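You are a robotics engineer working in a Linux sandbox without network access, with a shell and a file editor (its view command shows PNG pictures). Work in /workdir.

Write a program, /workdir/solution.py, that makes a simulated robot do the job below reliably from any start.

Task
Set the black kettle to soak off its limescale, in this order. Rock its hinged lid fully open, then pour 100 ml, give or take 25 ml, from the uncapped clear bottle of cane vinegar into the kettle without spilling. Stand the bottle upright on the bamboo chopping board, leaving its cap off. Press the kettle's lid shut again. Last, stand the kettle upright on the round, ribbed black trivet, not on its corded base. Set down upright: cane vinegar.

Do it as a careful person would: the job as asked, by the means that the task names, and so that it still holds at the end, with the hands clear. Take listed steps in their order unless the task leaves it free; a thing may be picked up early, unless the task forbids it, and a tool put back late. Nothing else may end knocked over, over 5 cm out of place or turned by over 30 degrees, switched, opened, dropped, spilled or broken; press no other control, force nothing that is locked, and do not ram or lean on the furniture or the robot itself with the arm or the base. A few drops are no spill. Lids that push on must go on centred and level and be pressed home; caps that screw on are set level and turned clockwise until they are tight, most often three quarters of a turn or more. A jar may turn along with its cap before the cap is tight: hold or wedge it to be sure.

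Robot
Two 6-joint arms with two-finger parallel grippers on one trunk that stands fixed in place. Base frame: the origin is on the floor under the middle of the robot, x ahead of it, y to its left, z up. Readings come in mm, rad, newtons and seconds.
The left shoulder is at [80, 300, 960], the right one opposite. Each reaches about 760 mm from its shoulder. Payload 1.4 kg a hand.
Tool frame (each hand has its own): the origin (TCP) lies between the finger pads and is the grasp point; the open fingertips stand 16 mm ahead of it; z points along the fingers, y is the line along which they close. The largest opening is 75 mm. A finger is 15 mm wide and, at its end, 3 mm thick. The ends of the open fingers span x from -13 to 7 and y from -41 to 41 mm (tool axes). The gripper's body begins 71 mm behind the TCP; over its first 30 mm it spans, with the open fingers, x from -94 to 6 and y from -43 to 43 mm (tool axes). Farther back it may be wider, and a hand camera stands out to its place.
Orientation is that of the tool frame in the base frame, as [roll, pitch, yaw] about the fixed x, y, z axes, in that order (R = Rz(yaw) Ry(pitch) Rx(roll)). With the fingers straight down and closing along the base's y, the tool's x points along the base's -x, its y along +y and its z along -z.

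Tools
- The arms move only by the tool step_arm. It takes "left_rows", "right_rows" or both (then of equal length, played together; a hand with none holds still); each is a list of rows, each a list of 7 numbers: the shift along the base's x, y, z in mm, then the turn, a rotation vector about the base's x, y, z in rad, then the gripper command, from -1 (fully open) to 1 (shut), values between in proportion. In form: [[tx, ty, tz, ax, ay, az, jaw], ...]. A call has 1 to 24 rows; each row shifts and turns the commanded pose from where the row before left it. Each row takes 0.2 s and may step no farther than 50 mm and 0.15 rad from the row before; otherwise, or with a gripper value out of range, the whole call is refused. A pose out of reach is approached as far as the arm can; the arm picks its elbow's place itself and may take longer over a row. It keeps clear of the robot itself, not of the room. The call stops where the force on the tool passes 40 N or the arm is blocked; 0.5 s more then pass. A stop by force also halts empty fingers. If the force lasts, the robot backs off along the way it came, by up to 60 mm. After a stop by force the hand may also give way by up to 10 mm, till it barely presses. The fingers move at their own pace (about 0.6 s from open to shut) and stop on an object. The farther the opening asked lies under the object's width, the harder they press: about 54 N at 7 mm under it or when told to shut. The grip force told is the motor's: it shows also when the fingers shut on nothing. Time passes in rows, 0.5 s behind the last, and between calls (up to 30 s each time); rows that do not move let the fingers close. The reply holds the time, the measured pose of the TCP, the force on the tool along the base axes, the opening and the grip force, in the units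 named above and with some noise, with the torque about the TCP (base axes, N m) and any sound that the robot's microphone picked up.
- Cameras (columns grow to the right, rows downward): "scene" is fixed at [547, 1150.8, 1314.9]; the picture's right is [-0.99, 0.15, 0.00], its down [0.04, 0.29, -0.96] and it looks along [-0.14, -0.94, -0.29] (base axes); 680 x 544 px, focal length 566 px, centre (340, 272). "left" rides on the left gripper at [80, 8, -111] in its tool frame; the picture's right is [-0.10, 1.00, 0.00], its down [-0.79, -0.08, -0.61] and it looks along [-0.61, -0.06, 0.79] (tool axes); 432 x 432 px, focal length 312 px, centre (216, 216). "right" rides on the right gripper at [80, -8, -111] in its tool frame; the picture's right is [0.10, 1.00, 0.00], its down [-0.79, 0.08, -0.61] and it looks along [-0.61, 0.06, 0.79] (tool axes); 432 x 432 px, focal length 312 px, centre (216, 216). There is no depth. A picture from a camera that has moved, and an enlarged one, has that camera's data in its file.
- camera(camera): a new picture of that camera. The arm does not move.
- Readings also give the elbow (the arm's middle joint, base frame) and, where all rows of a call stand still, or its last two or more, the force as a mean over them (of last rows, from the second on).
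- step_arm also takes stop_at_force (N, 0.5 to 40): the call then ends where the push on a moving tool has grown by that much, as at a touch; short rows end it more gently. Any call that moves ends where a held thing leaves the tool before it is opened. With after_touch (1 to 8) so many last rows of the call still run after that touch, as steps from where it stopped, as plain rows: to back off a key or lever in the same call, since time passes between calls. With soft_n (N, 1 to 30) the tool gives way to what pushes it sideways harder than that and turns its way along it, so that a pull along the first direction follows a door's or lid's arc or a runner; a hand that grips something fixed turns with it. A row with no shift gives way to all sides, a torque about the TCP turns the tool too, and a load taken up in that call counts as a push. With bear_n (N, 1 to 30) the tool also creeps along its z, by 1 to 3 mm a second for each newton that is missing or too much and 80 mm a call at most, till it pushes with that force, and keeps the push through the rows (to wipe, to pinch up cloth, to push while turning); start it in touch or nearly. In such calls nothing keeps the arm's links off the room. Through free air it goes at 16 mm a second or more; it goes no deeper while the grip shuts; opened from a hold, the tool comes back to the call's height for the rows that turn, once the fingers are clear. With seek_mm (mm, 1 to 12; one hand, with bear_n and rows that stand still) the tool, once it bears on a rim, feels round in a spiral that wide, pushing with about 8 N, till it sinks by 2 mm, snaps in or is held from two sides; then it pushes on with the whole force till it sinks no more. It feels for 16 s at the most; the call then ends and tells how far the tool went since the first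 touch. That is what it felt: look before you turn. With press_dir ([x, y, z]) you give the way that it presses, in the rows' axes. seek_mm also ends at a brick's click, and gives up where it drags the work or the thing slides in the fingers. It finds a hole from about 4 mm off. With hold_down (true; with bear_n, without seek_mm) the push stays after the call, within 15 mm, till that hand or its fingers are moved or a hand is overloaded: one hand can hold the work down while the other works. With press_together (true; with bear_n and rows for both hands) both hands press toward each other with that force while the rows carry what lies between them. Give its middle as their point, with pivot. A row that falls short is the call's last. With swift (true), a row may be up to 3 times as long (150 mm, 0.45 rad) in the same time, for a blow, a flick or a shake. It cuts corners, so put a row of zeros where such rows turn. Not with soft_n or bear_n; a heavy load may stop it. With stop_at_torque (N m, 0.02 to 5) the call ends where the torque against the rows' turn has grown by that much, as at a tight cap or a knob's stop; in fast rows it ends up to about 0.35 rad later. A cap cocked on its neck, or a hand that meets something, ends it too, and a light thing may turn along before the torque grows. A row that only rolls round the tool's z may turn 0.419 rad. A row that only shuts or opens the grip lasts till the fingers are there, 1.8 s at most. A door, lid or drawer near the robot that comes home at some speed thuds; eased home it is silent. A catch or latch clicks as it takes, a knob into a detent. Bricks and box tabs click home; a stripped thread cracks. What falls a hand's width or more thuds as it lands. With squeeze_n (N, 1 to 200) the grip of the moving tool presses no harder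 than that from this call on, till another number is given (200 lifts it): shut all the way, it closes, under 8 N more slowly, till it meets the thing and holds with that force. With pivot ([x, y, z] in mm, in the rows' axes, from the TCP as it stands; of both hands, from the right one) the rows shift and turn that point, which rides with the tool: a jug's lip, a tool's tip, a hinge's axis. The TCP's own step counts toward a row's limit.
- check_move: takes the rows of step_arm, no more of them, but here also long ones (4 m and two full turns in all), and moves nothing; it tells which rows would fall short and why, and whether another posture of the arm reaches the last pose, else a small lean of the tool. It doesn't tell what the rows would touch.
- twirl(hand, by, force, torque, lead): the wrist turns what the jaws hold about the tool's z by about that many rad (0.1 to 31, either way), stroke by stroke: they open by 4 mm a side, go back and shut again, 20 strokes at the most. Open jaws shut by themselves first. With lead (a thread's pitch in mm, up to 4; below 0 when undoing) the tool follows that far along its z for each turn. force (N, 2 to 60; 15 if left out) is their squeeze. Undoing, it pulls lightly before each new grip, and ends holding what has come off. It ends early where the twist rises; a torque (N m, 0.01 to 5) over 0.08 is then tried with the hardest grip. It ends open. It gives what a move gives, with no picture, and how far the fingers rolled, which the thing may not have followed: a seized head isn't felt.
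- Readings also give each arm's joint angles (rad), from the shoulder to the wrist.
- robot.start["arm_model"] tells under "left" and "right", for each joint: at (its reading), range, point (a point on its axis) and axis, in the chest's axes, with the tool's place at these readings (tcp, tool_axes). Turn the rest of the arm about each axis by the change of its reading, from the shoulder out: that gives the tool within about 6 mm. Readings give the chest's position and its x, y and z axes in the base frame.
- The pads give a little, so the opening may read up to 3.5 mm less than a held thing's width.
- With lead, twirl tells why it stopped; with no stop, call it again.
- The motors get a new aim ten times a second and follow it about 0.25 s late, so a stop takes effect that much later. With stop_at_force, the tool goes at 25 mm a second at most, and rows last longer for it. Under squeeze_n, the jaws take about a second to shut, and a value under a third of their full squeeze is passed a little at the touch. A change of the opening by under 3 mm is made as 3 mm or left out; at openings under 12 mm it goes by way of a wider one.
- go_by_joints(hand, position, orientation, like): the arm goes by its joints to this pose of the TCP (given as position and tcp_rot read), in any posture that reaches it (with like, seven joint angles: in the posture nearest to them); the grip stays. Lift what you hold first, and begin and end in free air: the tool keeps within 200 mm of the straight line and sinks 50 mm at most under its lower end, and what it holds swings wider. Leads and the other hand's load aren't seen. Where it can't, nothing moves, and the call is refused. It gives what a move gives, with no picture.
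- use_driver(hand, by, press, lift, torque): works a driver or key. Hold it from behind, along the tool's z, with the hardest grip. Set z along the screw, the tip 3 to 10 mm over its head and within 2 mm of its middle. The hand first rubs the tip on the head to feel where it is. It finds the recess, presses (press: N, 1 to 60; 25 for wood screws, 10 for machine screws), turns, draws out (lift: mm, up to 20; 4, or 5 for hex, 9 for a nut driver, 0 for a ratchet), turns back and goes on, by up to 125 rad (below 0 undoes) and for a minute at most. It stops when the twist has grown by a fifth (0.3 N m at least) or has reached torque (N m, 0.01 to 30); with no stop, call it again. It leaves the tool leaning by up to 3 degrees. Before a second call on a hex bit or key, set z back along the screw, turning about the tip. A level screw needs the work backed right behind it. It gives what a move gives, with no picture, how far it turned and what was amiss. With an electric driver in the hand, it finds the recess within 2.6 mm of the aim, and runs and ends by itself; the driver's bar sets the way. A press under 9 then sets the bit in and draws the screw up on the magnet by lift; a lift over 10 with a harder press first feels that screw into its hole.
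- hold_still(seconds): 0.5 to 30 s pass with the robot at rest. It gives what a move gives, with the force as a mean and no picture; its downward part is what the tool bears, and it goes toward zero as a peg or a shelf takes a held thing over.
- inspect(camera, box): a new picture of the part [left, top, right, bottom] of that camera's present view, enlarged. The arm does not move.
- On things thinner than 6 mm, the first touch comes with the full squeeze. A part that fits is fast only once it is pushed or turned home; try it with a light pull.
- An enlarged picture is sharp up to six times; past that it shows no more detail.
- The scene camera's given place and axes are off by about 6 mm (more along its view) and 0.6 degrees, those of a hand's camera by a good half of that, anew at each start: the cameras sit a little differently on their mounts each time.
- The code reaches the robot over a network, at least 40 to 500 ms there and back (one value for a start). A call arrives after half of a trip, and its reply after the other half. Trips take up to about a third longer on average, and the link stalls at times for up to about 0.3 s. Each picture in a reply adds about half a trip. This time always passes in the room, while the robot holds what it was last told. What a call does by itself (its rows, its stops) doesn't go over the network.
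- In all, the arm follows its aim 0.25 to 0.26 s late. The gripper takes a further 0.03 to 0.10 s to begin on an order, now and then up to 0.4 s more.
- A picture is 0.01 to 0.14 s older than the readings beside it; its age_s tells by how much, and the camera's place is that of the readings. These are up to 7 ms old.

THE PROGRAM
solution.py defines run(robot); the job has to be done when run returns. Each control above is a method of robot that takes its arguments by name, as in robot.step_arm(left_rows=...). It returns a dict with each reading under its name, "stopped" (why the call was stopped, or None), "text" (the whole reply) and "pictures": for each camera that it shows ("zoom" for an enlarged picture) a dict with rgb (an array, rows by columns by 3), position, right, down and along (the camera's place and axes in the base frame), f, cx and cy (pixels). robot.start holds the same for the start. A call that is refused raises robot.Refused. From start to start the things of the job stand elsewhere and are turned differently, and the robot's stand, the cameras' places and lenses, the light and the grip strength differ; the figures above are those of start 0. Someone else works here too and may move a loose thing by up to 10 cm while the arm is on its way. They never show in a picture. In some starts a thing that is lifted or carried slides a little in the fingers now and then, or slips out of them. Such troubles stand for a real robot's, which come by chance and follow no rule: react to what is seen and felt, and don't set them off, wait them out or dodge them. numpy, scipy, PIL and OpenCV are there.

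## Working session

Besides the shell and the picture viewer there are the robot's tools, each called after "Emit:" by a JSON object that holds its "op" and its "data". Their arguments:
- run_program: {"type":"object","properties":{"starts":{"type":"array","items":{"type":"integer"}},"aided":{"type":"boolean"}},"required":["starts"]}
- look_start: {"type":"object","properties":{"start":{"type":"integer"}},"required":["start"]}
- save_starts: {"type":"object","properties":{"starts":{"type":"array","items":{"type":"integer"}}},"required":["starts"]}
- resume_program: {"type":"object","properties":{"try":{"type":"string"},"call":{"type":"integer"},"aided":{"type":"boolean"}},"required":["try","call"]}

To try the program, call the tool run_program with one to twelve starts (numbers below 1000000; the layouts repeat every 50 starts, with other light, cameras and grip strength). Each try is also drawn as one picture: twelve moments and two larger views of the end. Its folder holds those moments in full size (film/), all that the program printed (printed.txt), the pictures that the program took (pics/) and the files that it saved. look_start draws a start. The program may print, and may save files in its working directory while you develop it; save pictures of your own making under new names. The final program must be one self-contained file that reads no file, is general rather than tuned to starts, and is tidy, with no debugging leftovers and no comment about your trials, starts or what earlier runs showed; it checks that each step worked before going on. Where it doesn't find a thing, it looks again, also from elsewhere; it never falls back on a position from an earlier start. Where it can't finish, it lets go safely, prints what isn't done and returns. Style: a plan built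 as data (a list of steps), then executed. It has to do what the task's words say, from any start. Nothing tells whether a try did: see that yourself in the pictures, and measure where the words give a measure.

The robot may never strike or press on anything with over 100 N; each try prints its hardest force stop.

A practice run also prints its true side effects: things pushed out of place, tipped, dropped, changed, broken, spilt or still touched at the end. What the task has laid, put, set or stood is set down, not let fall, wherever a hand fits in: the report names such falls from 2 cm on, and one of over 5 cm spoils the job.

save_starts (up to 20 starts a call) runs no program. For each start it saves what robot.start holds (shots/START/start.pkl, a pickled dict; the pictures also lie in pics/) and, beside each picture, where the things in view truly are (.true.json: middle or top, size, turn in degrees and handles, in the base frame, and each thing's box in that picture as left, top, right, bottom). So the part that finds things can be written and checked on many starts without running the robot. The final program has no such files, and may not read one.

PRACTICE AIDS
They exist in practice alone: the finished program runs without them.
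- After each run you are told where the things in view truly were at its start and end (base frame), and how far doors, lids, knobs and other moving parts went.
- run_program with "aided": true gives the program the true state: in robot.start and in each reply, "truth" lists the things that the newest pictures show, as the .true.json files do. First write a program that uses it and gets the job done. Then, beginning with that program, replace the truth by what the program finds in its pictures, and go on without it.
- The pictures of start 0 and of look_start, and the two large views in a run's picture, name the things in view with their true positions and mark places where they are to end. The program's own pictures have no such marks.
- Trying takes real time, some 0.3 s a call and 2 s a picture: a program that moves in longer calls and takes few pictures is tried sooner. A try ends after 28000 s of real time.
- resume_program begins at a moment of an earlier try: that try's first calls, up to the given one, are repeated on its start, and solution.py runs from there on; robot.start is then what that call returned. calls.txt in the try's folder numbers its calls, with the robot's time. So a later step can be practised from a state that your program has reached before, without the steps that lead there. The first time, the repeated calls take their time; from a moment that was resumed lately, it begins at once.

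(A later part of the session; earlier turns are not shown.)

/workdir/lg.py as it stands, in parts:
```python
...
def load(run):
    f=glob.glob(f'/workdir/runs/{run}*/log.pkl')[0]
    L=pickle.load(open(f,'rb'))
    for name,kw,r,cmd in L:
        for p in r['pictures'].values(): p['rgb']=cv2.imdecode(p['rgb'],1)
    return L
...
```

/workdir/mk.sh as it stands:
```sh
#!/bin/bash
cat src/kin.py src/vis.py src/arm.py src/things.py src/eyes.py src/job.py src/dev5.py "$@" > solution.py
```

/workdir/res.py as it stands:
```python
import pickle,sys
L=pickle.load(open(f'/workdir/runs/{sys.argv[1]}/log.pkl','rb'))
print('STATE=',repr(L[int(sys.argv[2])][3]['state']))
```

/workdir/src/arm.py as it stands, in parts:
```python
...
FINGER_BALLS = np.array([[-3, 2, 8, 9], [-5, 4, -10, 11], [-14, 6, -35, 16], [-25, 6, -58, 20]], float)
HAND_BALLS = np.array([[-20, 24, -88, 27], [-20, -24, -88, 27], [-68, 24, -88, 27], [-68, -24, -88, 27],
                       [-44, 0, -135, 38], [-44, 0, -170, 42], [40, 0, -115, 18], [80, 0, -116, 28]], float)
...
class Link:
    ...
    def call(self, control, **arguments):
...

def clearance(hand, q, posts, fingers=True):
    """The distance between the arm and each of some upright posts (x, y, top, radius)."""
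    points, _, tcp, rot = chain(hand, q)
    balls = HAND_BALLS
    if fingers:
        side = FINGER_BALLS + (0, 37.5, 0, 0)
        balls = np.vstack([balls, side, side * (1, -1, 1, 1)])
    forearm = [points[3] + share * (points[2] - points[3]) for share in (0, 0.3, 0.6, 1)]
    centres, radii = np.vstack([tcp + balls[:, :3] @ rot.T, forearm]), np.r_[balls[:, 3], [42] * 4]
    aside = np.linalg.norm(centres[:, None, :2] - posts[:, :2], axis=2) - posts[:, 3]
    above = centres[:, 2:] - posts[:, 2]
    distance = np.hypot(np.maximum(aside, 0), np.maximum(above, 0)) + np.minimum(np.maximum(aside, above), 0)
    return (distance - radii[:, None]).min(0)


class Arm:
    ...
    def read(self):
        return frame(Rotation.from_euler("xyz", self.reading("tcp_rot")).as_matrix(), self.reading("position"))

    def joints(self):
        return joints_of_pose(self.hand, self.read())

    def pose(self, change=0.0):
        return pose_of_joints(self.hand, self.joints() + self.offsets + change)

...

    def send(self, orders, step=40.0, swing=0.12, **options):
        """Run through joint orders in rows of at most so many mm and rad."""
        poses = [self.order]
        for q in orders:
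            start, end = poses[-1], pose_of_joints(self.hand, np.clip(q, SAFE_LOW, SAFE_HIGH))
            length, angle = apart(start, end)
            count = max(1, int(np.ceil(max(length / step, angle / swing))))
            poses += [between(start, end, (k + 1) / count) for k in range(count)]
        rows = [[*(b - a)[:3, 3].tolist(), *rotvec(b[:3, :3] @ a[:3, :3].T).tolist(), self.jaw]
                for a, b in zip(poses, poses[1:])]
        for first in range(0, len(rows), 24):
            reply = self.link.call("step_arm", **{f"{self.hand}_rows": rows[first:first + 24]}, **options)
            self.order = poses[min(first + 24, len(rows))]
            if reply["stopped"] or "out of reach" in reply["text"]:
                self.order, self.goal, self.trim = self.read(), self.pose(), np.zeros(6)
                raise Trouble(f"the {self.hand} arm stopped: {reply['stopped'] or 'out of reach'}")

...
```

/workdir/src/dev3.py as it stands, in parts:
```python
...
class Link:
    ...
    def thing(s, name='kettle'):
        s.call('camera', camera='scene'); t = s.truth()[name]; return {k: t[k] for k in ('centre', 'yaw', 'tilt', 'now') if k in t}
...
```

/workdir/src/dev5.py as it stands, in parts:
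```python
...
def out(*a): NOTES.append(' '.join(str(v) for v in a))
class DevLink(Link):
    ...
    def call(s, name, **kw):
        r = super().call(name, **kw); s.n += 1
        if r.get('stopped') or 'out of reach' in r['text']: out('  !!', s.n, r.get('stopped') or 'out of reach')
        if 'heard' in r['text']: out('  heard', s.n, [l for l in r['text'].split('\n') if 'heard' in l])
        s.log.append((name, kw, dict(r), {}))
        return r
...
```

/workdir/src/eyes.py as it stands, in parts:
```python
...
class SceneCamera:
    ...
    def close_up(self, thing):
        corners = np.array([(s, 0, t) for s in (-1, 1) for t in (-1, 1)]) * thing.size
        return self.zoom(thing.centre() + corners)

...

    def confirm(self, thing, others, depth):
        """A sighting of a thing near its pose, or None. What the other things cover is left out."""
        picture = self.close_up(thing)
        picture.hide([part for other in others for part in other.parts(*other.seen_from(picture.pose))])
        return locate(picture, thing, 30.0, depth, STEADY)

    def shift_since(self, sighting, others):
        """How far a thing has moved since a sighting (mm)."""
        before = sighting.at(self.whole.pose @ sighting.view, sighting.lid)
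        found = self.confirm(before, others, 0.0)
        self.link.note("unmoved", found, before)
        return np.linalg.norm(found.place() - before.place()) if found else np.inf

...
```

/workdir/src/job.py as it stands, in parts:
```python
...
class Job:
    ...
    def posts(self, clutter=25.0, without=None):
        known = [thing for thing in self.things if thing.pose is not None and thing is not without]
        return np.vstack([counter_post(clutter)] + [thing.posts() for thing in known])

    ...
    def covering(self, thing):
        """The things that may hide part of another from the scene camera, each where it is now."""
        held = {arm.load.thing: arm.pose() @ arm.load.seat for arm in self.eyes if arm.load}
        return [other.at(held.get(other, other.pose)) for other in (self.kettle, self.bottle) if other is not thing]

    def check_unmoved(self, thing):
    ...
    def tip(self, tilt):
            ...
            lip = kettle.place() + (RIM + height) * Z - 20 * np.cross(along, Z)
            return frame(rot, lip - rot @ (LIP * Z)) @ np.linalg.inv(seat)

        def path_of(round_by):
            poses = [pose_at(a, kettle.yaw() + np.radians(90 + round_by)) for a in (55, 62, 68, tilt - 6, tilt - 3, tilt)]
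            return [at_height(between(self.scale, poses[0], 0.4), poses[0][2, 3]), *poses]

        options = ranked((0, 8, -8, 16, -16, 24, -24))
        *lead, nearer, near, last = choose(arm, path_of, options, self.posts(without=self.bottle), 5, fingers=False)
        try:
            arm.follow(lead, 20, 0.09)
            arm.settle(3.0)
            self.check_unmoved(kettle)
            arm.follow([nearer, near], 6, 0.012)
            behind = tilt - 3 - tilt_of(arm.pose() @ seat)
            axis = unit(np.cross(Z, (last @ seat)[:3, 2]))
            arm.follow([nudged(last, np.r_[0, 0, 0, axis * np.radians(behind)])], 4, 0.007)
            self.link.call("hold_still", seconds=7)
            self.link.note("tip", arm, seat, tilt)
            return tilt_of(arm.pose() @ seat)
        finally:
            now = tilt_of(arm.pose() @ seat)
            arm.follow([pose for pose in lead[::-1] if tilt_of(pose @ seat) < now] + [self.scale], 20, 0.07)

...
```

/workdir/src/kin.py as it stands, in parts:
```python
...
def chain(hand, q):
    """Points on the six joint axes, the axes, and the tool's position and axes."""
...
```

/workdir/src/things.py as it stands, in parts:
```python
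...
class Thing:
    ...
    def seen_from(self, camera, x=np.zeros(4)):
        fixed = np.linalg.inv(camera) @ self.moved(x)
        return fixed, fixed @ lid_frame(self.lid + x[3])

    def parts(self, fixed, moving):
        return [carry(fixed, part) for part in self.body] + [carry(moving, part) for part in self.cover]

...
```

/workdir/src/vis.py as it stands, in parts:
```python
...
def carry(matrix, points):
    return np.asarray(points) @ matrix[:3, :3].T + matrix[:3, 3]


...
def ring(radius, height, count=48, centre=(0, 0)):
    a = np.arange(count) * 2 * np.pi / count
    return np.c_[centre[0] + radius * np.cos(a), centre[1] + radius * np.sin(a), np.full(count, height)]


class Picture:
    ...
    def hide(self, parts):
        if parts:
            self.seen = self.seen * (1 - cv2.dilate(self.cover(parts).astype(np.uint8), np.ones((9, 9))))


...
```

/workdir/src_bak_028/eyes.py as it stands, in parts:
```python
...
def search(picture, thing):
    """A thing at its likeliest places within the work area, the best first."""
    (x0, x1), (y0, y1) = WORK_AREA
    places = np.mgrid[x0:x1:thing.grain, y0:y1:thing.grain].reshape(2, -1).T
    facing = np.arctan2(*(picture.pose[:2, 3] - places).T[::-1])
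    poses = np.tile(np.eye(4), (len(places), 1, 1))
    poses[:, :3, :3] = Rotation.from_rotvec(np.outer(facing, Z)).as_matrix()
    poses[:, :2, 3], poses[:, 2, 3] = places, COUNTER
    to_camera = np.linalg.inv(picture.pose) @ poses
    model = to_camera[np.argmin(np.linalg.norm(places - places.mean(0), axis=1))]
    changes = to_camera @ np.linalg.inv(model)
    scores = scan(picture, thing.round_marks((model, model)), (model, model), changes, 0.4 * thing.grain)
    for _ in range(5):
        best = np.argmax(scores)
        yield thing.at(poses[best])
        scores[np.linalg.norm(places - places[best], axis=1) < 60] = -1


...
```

View /workdir/v/a.png

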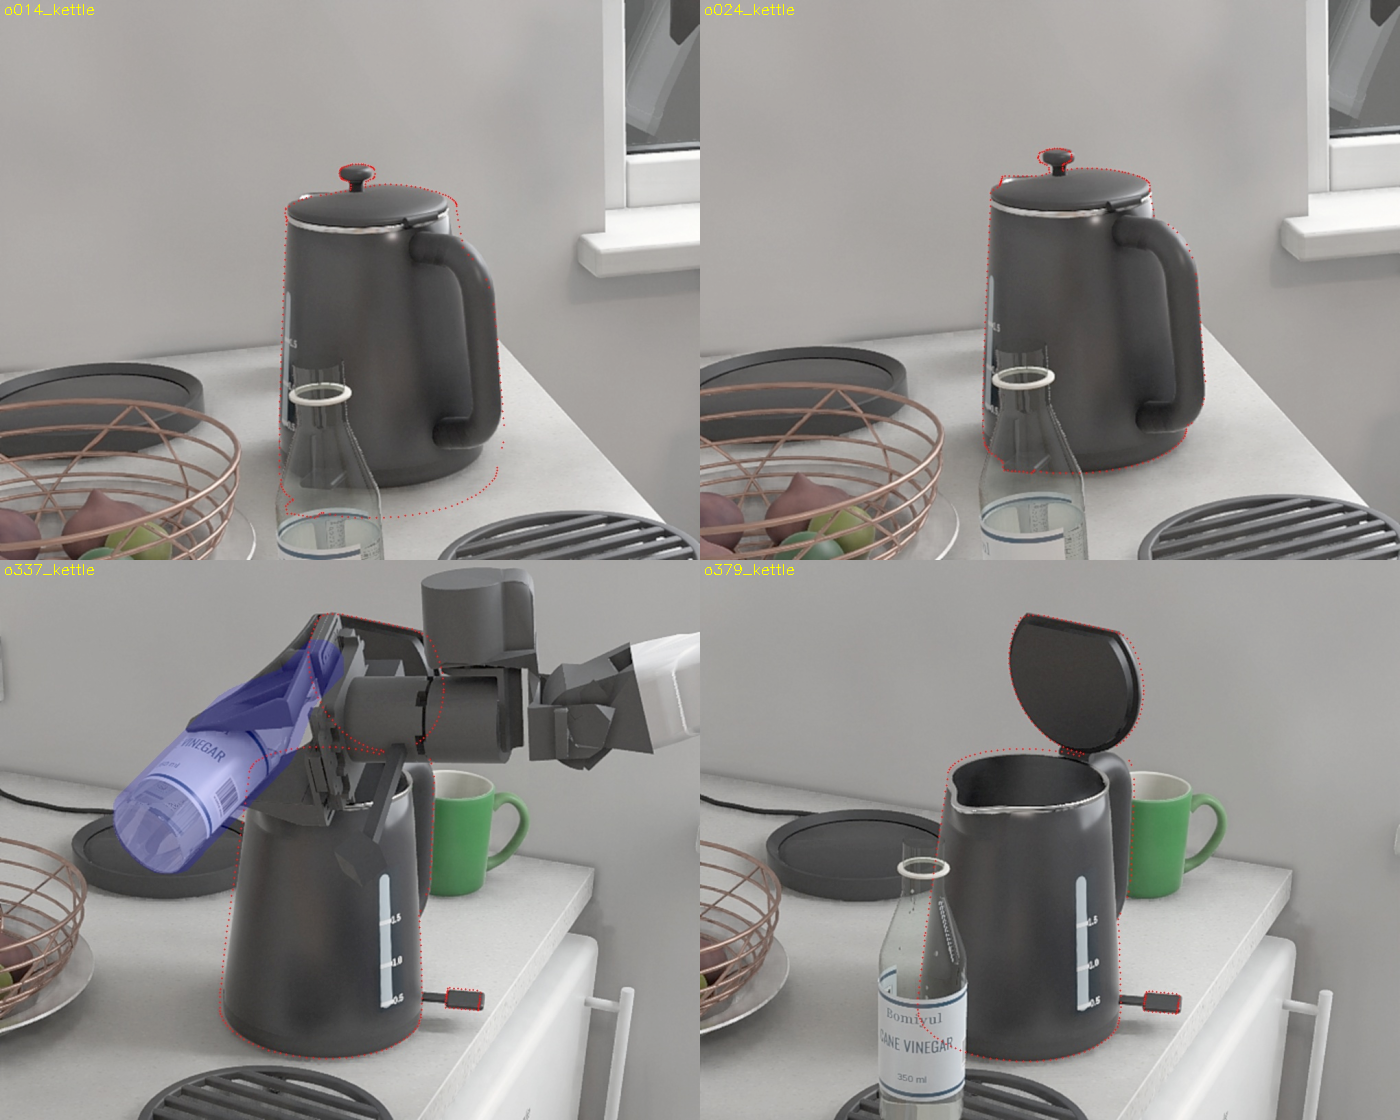

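```bash
cd /workdir && python3 - <<'E'
import re
def sub(f,a,b):
    s=open(f).read(); assert s.count(a)==1,(f,a,s.count(a)); open(f,'w').write(s.replace(a,b))
# arm outline for masking
sub('src/arm.py','''def clearance(hand, q, posts, fingers=True):
    """The distance between the arm and each of some upright posts (x, y, top, radius)."""
    points, _, tcp, rot = chain(hand, q)
    balls = HAND_BALLS
    if fingers:
        side = FINGER_BALLS + (0, 37.5, 0, 0)
        balls = np.vstack([balls, side, side * (1, -1, 1, 1)])
    forearm = [points[3] + share * (points[2] - points[3]) for share in (0, 0.3, 0.6, 1)]
    centres, radii = np.vstack([tcp + balls[:, :3] @ rot.T, forearm]), np.r_[balls[:, 3], [42] * 4]
''','''def arm_balls(hand, q, fingers=True):
    """The centres and radii of balls that enclose the hand and the forearm."""
    points, _, tcp, rot = chain(hand, q)
    balls = HAND_BALLS
    if fingers:
        side = FINGER_BALLS + (0, 37.5, 0, 0)
        balls = np.vstack([balls, side, side * (1, -1, 1, 1)])
    forearm = [points[3] + share * (points[2] - points[3]) for share in (0, 0.3, 0.6, 1)]
    return np.vstack([tcp + balls[:, :3] @ rot.T, forearm]), np.r_[balls[:, 3], [42] * 4]


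def clearance(hand, q, posts, fingers=True):
    """The distance between the arm and each of some upright posts (x, y, top, radius)."""
    centres, radii = arm_balls(hand, q, fingers)
''')
sub('src/arm.py','''    def send(self, orders,''','''    def parts(self):
        """Convex parts that enclose the arm and its load as they are now."""
        corners = np.vstack([ring(1.0, -0.6, 6), ring(1.0, 0.6, 6)])
        balls = [centre + radius * corners for centre, radius in zip(*arm_balls(self.hand, self.joints() + self.offsets))]
        return balls + (self.load.thing.parts(*[self.pose() @ self.load.seat] * 2) if self.load else [])

    def send(self, orders,''')
sub('src/job.py','''        """The things that may hide part of another from the scene camera, each where it is now."""
        held = {arm.load.thing: arm.pose() @ arm.load.seat for arm in self.eyes if arm.load}
        return [other.at(held.get(other, other.pose)) for other in (self.kettle, self.bottle) if other is not thing]
''','''        """The parts of the arms and of the other things, which may hide some of a thing from the scene camera."""
        left_out = [thing] + [arm.load.thing for arm in self.eyes if arm.load]
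        standing = [other.parts(*other.seen_from(np.eye(4))) for other in (self.kettle, self.bottle) if other not in left_out]
        return sum(standing + [arm.parts() for arm in self.eyes], [])
''')
sub('src/eyes.py','''    def confirm(self, thing, others, depth):
        """A sighting of a thing near its pose, or None. What the other things cover is left out."""
        picture = self.close_up(thing)
        picture.hide([part for other in others for part in other.parts(*other.seen_from(picture.pose))])
''','''    def confirm(self, thing, covering, depth):
        """A sighting of a thing near its pose, or None. What the covering parts hide is left out."""
        picture = self.close_up(thing)
        picture.hide([carry(np.linalg.inv(picture.pose), part) for part in covering])
''')
sub('src/eyes.py','''    def shift_since(self, sighting, others):''','''    def shift_since(self, sighting, covering):''')
sub('src/eyes.py','''self.confirm(before, others, 0.0)''','''self.confirm(before, covering, 0.0)''')
sub('src/job.py','''self.posts(without=self.bottle), 5, fingers=False)''','''self.posts(without=self.bottle), -3, fingers=False)''')
sub('src/dev5.py','''        r = super().call(name, **kw); s.n += 1
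''','''        t0=__import__('time').time(); r = super().call(name, **kw); s.n += 1; dt=__import__('time').time()-t0
        if dt>12: out('  slow',s.n,name,len(kw.get('right_rows',[])),'%.0f s real'%dt,'%.1f sim'%(r.get('t',0)-s.log[-1][2].get('t',0)))
''')
E
grep -n "hide\|def cover" src/*.py
```

```text
src/eyes.py:147:        """A sighting of a thing near its pose, or None. What the covering parts hide is left out."""
src/eyes.py:149:        picture.hide([carry(np.linalg.inv(picture.pose), part) for part in covering])
src/eyes.py:207:        picture.hide([carry(np.linalg.inv(self.mount), part) for part in (finger, finger * (1, -1, 1), body)])
src/job.py:121:    def covering(self, thing):
src/job.py:122:        """The parts of the arms and of the other things, which may hide some of a thing from the scene camera."""
src/vis.py:52:    def cover(self, parts):
src/vis.py:59:    def hide(self, parts):
```

```bash
cd /workdir && grep MARK runs/033_start105/notes.txt; python3 - <<'E'
def sub(f,a,b):
    s=open(f).read(); assert s.count(a)==1,(f,a,s.count(a)); open(f,'w').write(s.replace(a,b))
sub('src/job.py','''            self.link.call("hold_still", seconds=7)
''','''            for _ in range(5):
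                self.link.call("hold_still", seconds=1)
''')
sub('src/dev5.py','if dt>12:','if dt>7:')
E
n=$(grep 'MARK.*bottle_to_trivet' runs/033_start105/notes.txt | awk '{print $2}'); echo $n; sed -n "$((n-1)),$((n+1))p" runs/033_start105/calls.txt; python3 res.py 033_start105 $n > cmd.py; echo "STEPS=(6,7)" >> cmd.py; ./mk.sh cmd.py
```

```text
MARK 7 t 14.3 get_ready
MARK 13 t 14.3 survey
MARK 18 t 21.5 turn_kettle
MARK 29 t 40.8 open_lid
MARK 42 t 68.0 weigh_empty_hand
MARK 72 t 113.4 bottle_to_trivet
MARK 169 t 290.1 pour
MARK 196 t 331.6 bottle_to_board
MARK 213 t 358.6 shut_lid
MARK 231 t 403.9 kettle_to_trivet
MARK 235 t 409.3 check_result
72
71 108.1 s camera
72 113.4 s step_arm
73 115.4 s step_arm
```

Emit:
{"op": "resume_program", "data": {"try": "033_start105", "call": 72, "aided": false}}

```text
start 105: the program ran to its end; ended at 291 s after 104 calls; force stops 0; side effects: none; picture: runs/035_start105/film.png
truly, at the start (base frame, mm): kettle lid middle [562.0, -161.0, 1099.0], turned to -0.0 degrees (shut 0.0, open 82.0); cane vinegar bottle middle [558.0, 176.0, 1001.0], turned 81.0 degrees; kettle middle [562.0, -189.0, 998.0], turned -87.0 degrees; chopping board top [560.0, 520.0, 918.0], turned -90.0 degrees; bottle cap middle [500.0, 240.0, 909.0], turned -90.0 degrees; mug middle [480.0, -410.0, 947.0], turned -150.0 degrees; spotted baking dish middle [500.0, 550.0, 939.0], turned -105.0 degrees; browned chicken drumstick middle [530.0, 514.0, 947.0], turned -90.0 degrees; trivet middle [510.0, 35.0, 909.0], turned -2.0 degrees; bamboo chopping board middle [565.0, 519.0, 914.0], turned -92.0 degrees; browned chicken thigh middle [484.0, 590.0, 946.0], turned -90.0 degrees; crockery cupboard door middle [405.0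, 337.0, 510.0], turned to 0.0 degrees (shut 0.0, open 94.0); kettle base middle [749.0, -337.0, 911.0], turned 180.0 degrees
truly, at the end (base frame, mm): kettle lid middle [562.0, -213.0, 1156.0], turned to 81.8 degrees (shut 0.0, open 82.0); cane vinegar bottle middle [533.0, 39.0, 1019.0], turned 66.0 degrees; kettle middle [562.0, -192.0, 998.0], turned -89.0 degrees; chopping board top [560.0, 520.0, 918.0], turned -90.0 degrees; trivet top [510.0, 35.0, 918.0], turned -2.0 degrees; kettle switch middle [465.0, -217.0, 922.0], turned to 0.0 degrees (shut 0.0, open 14.0); mug middle [480.0, -410.0, 947.0], turned -150.0 degrees
truly, parts that move: kettle lid turns from 0 (shut) to 82 (open) degrees: -0 at the start, -0 to 82 on the way, 81.8 at the end; crockery cupboard door turns from 0 (shut) to 94 (open) degrees: 0 at the start, 0 to 0 on the way, 0 at the end; kettle switch turns from 0 (shut) to 14 (open) degrees: 0 at the start, 0 to 0 on the way, 0 at the end
Poured 95 ml by weight
```

```bash
cd /workdir; grep -E "slow|unmoved|poured|tip |TROUBLE" runs/035_start105/notes.txt | cut -c1-120; cat runs/035_start105/printed.txt
```

```text
   unmoved 43 kettle ('0.65', array([-2., -1., -0.]))
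  slow 44 step_arm 24 21 s real 185.9 sim
  slow 45 step_arm 8 34 s real 2.2 sim
  slow 46 hold_still 0 42 s real 1.6 sim
  slow 47 hold_still 0 42 s real 1.6 sim
  slow 48 hold_still 0 42 s real 1.6 sim
  slow 49 hold_still 0 43 s real 1.7 sim
  slow 50 hold_still 0 46 s real 1.6 sim
   tip 86.4 at 86.52 50 t 196.2 p [ 562.  -25. 1159.] off [-1.8 -2.2  8.4] [ 0.3 -0.9  0. ] lag 25 gap 57.0 ofs [ 0.1  3
  slow 52 step_arm 24 40 s real 201.8 sim
   poured 65 240.79 180.7 86.52 2.15 181.41
   unmoved 67 kettle ('0.69', array([-2., -1., -0.]))
  slow 68 step_arm 24 16 s real 232.8 sim
  slow 69 step_arm 3 10 s real 1.2 sim
  slow 70 step_arm 9 21 s real 2.4 sim
  slow 71 hold_still 0 25 s real 1.7 sim
  slow 72 hold_still 0 21 s real 1.6 sim
  slow 73 hold_still 0 20 s real 1.6 sim
  slow 74 hold_still 0 17 s real 1.6 sim
  slow 75 hold_still 0 15 s real 1.6 sim
   tip 88.5 at 88.45 75 t 244.5 p [ 561.  -24. 1158.] off [-2.3 -0.8  4.6] [-0.4 -0.1 -0.2] lag 21 gap 56.8 ofs [ 0.1  3
  slow 77 step_arm 24 35 s real 250.1 sim
   poured 90 240.79 145.99 88.45 2.24 146.98
  slow 103 step_arm 24 13 s real 289.8 sim
Poured 95 ml by weight
```

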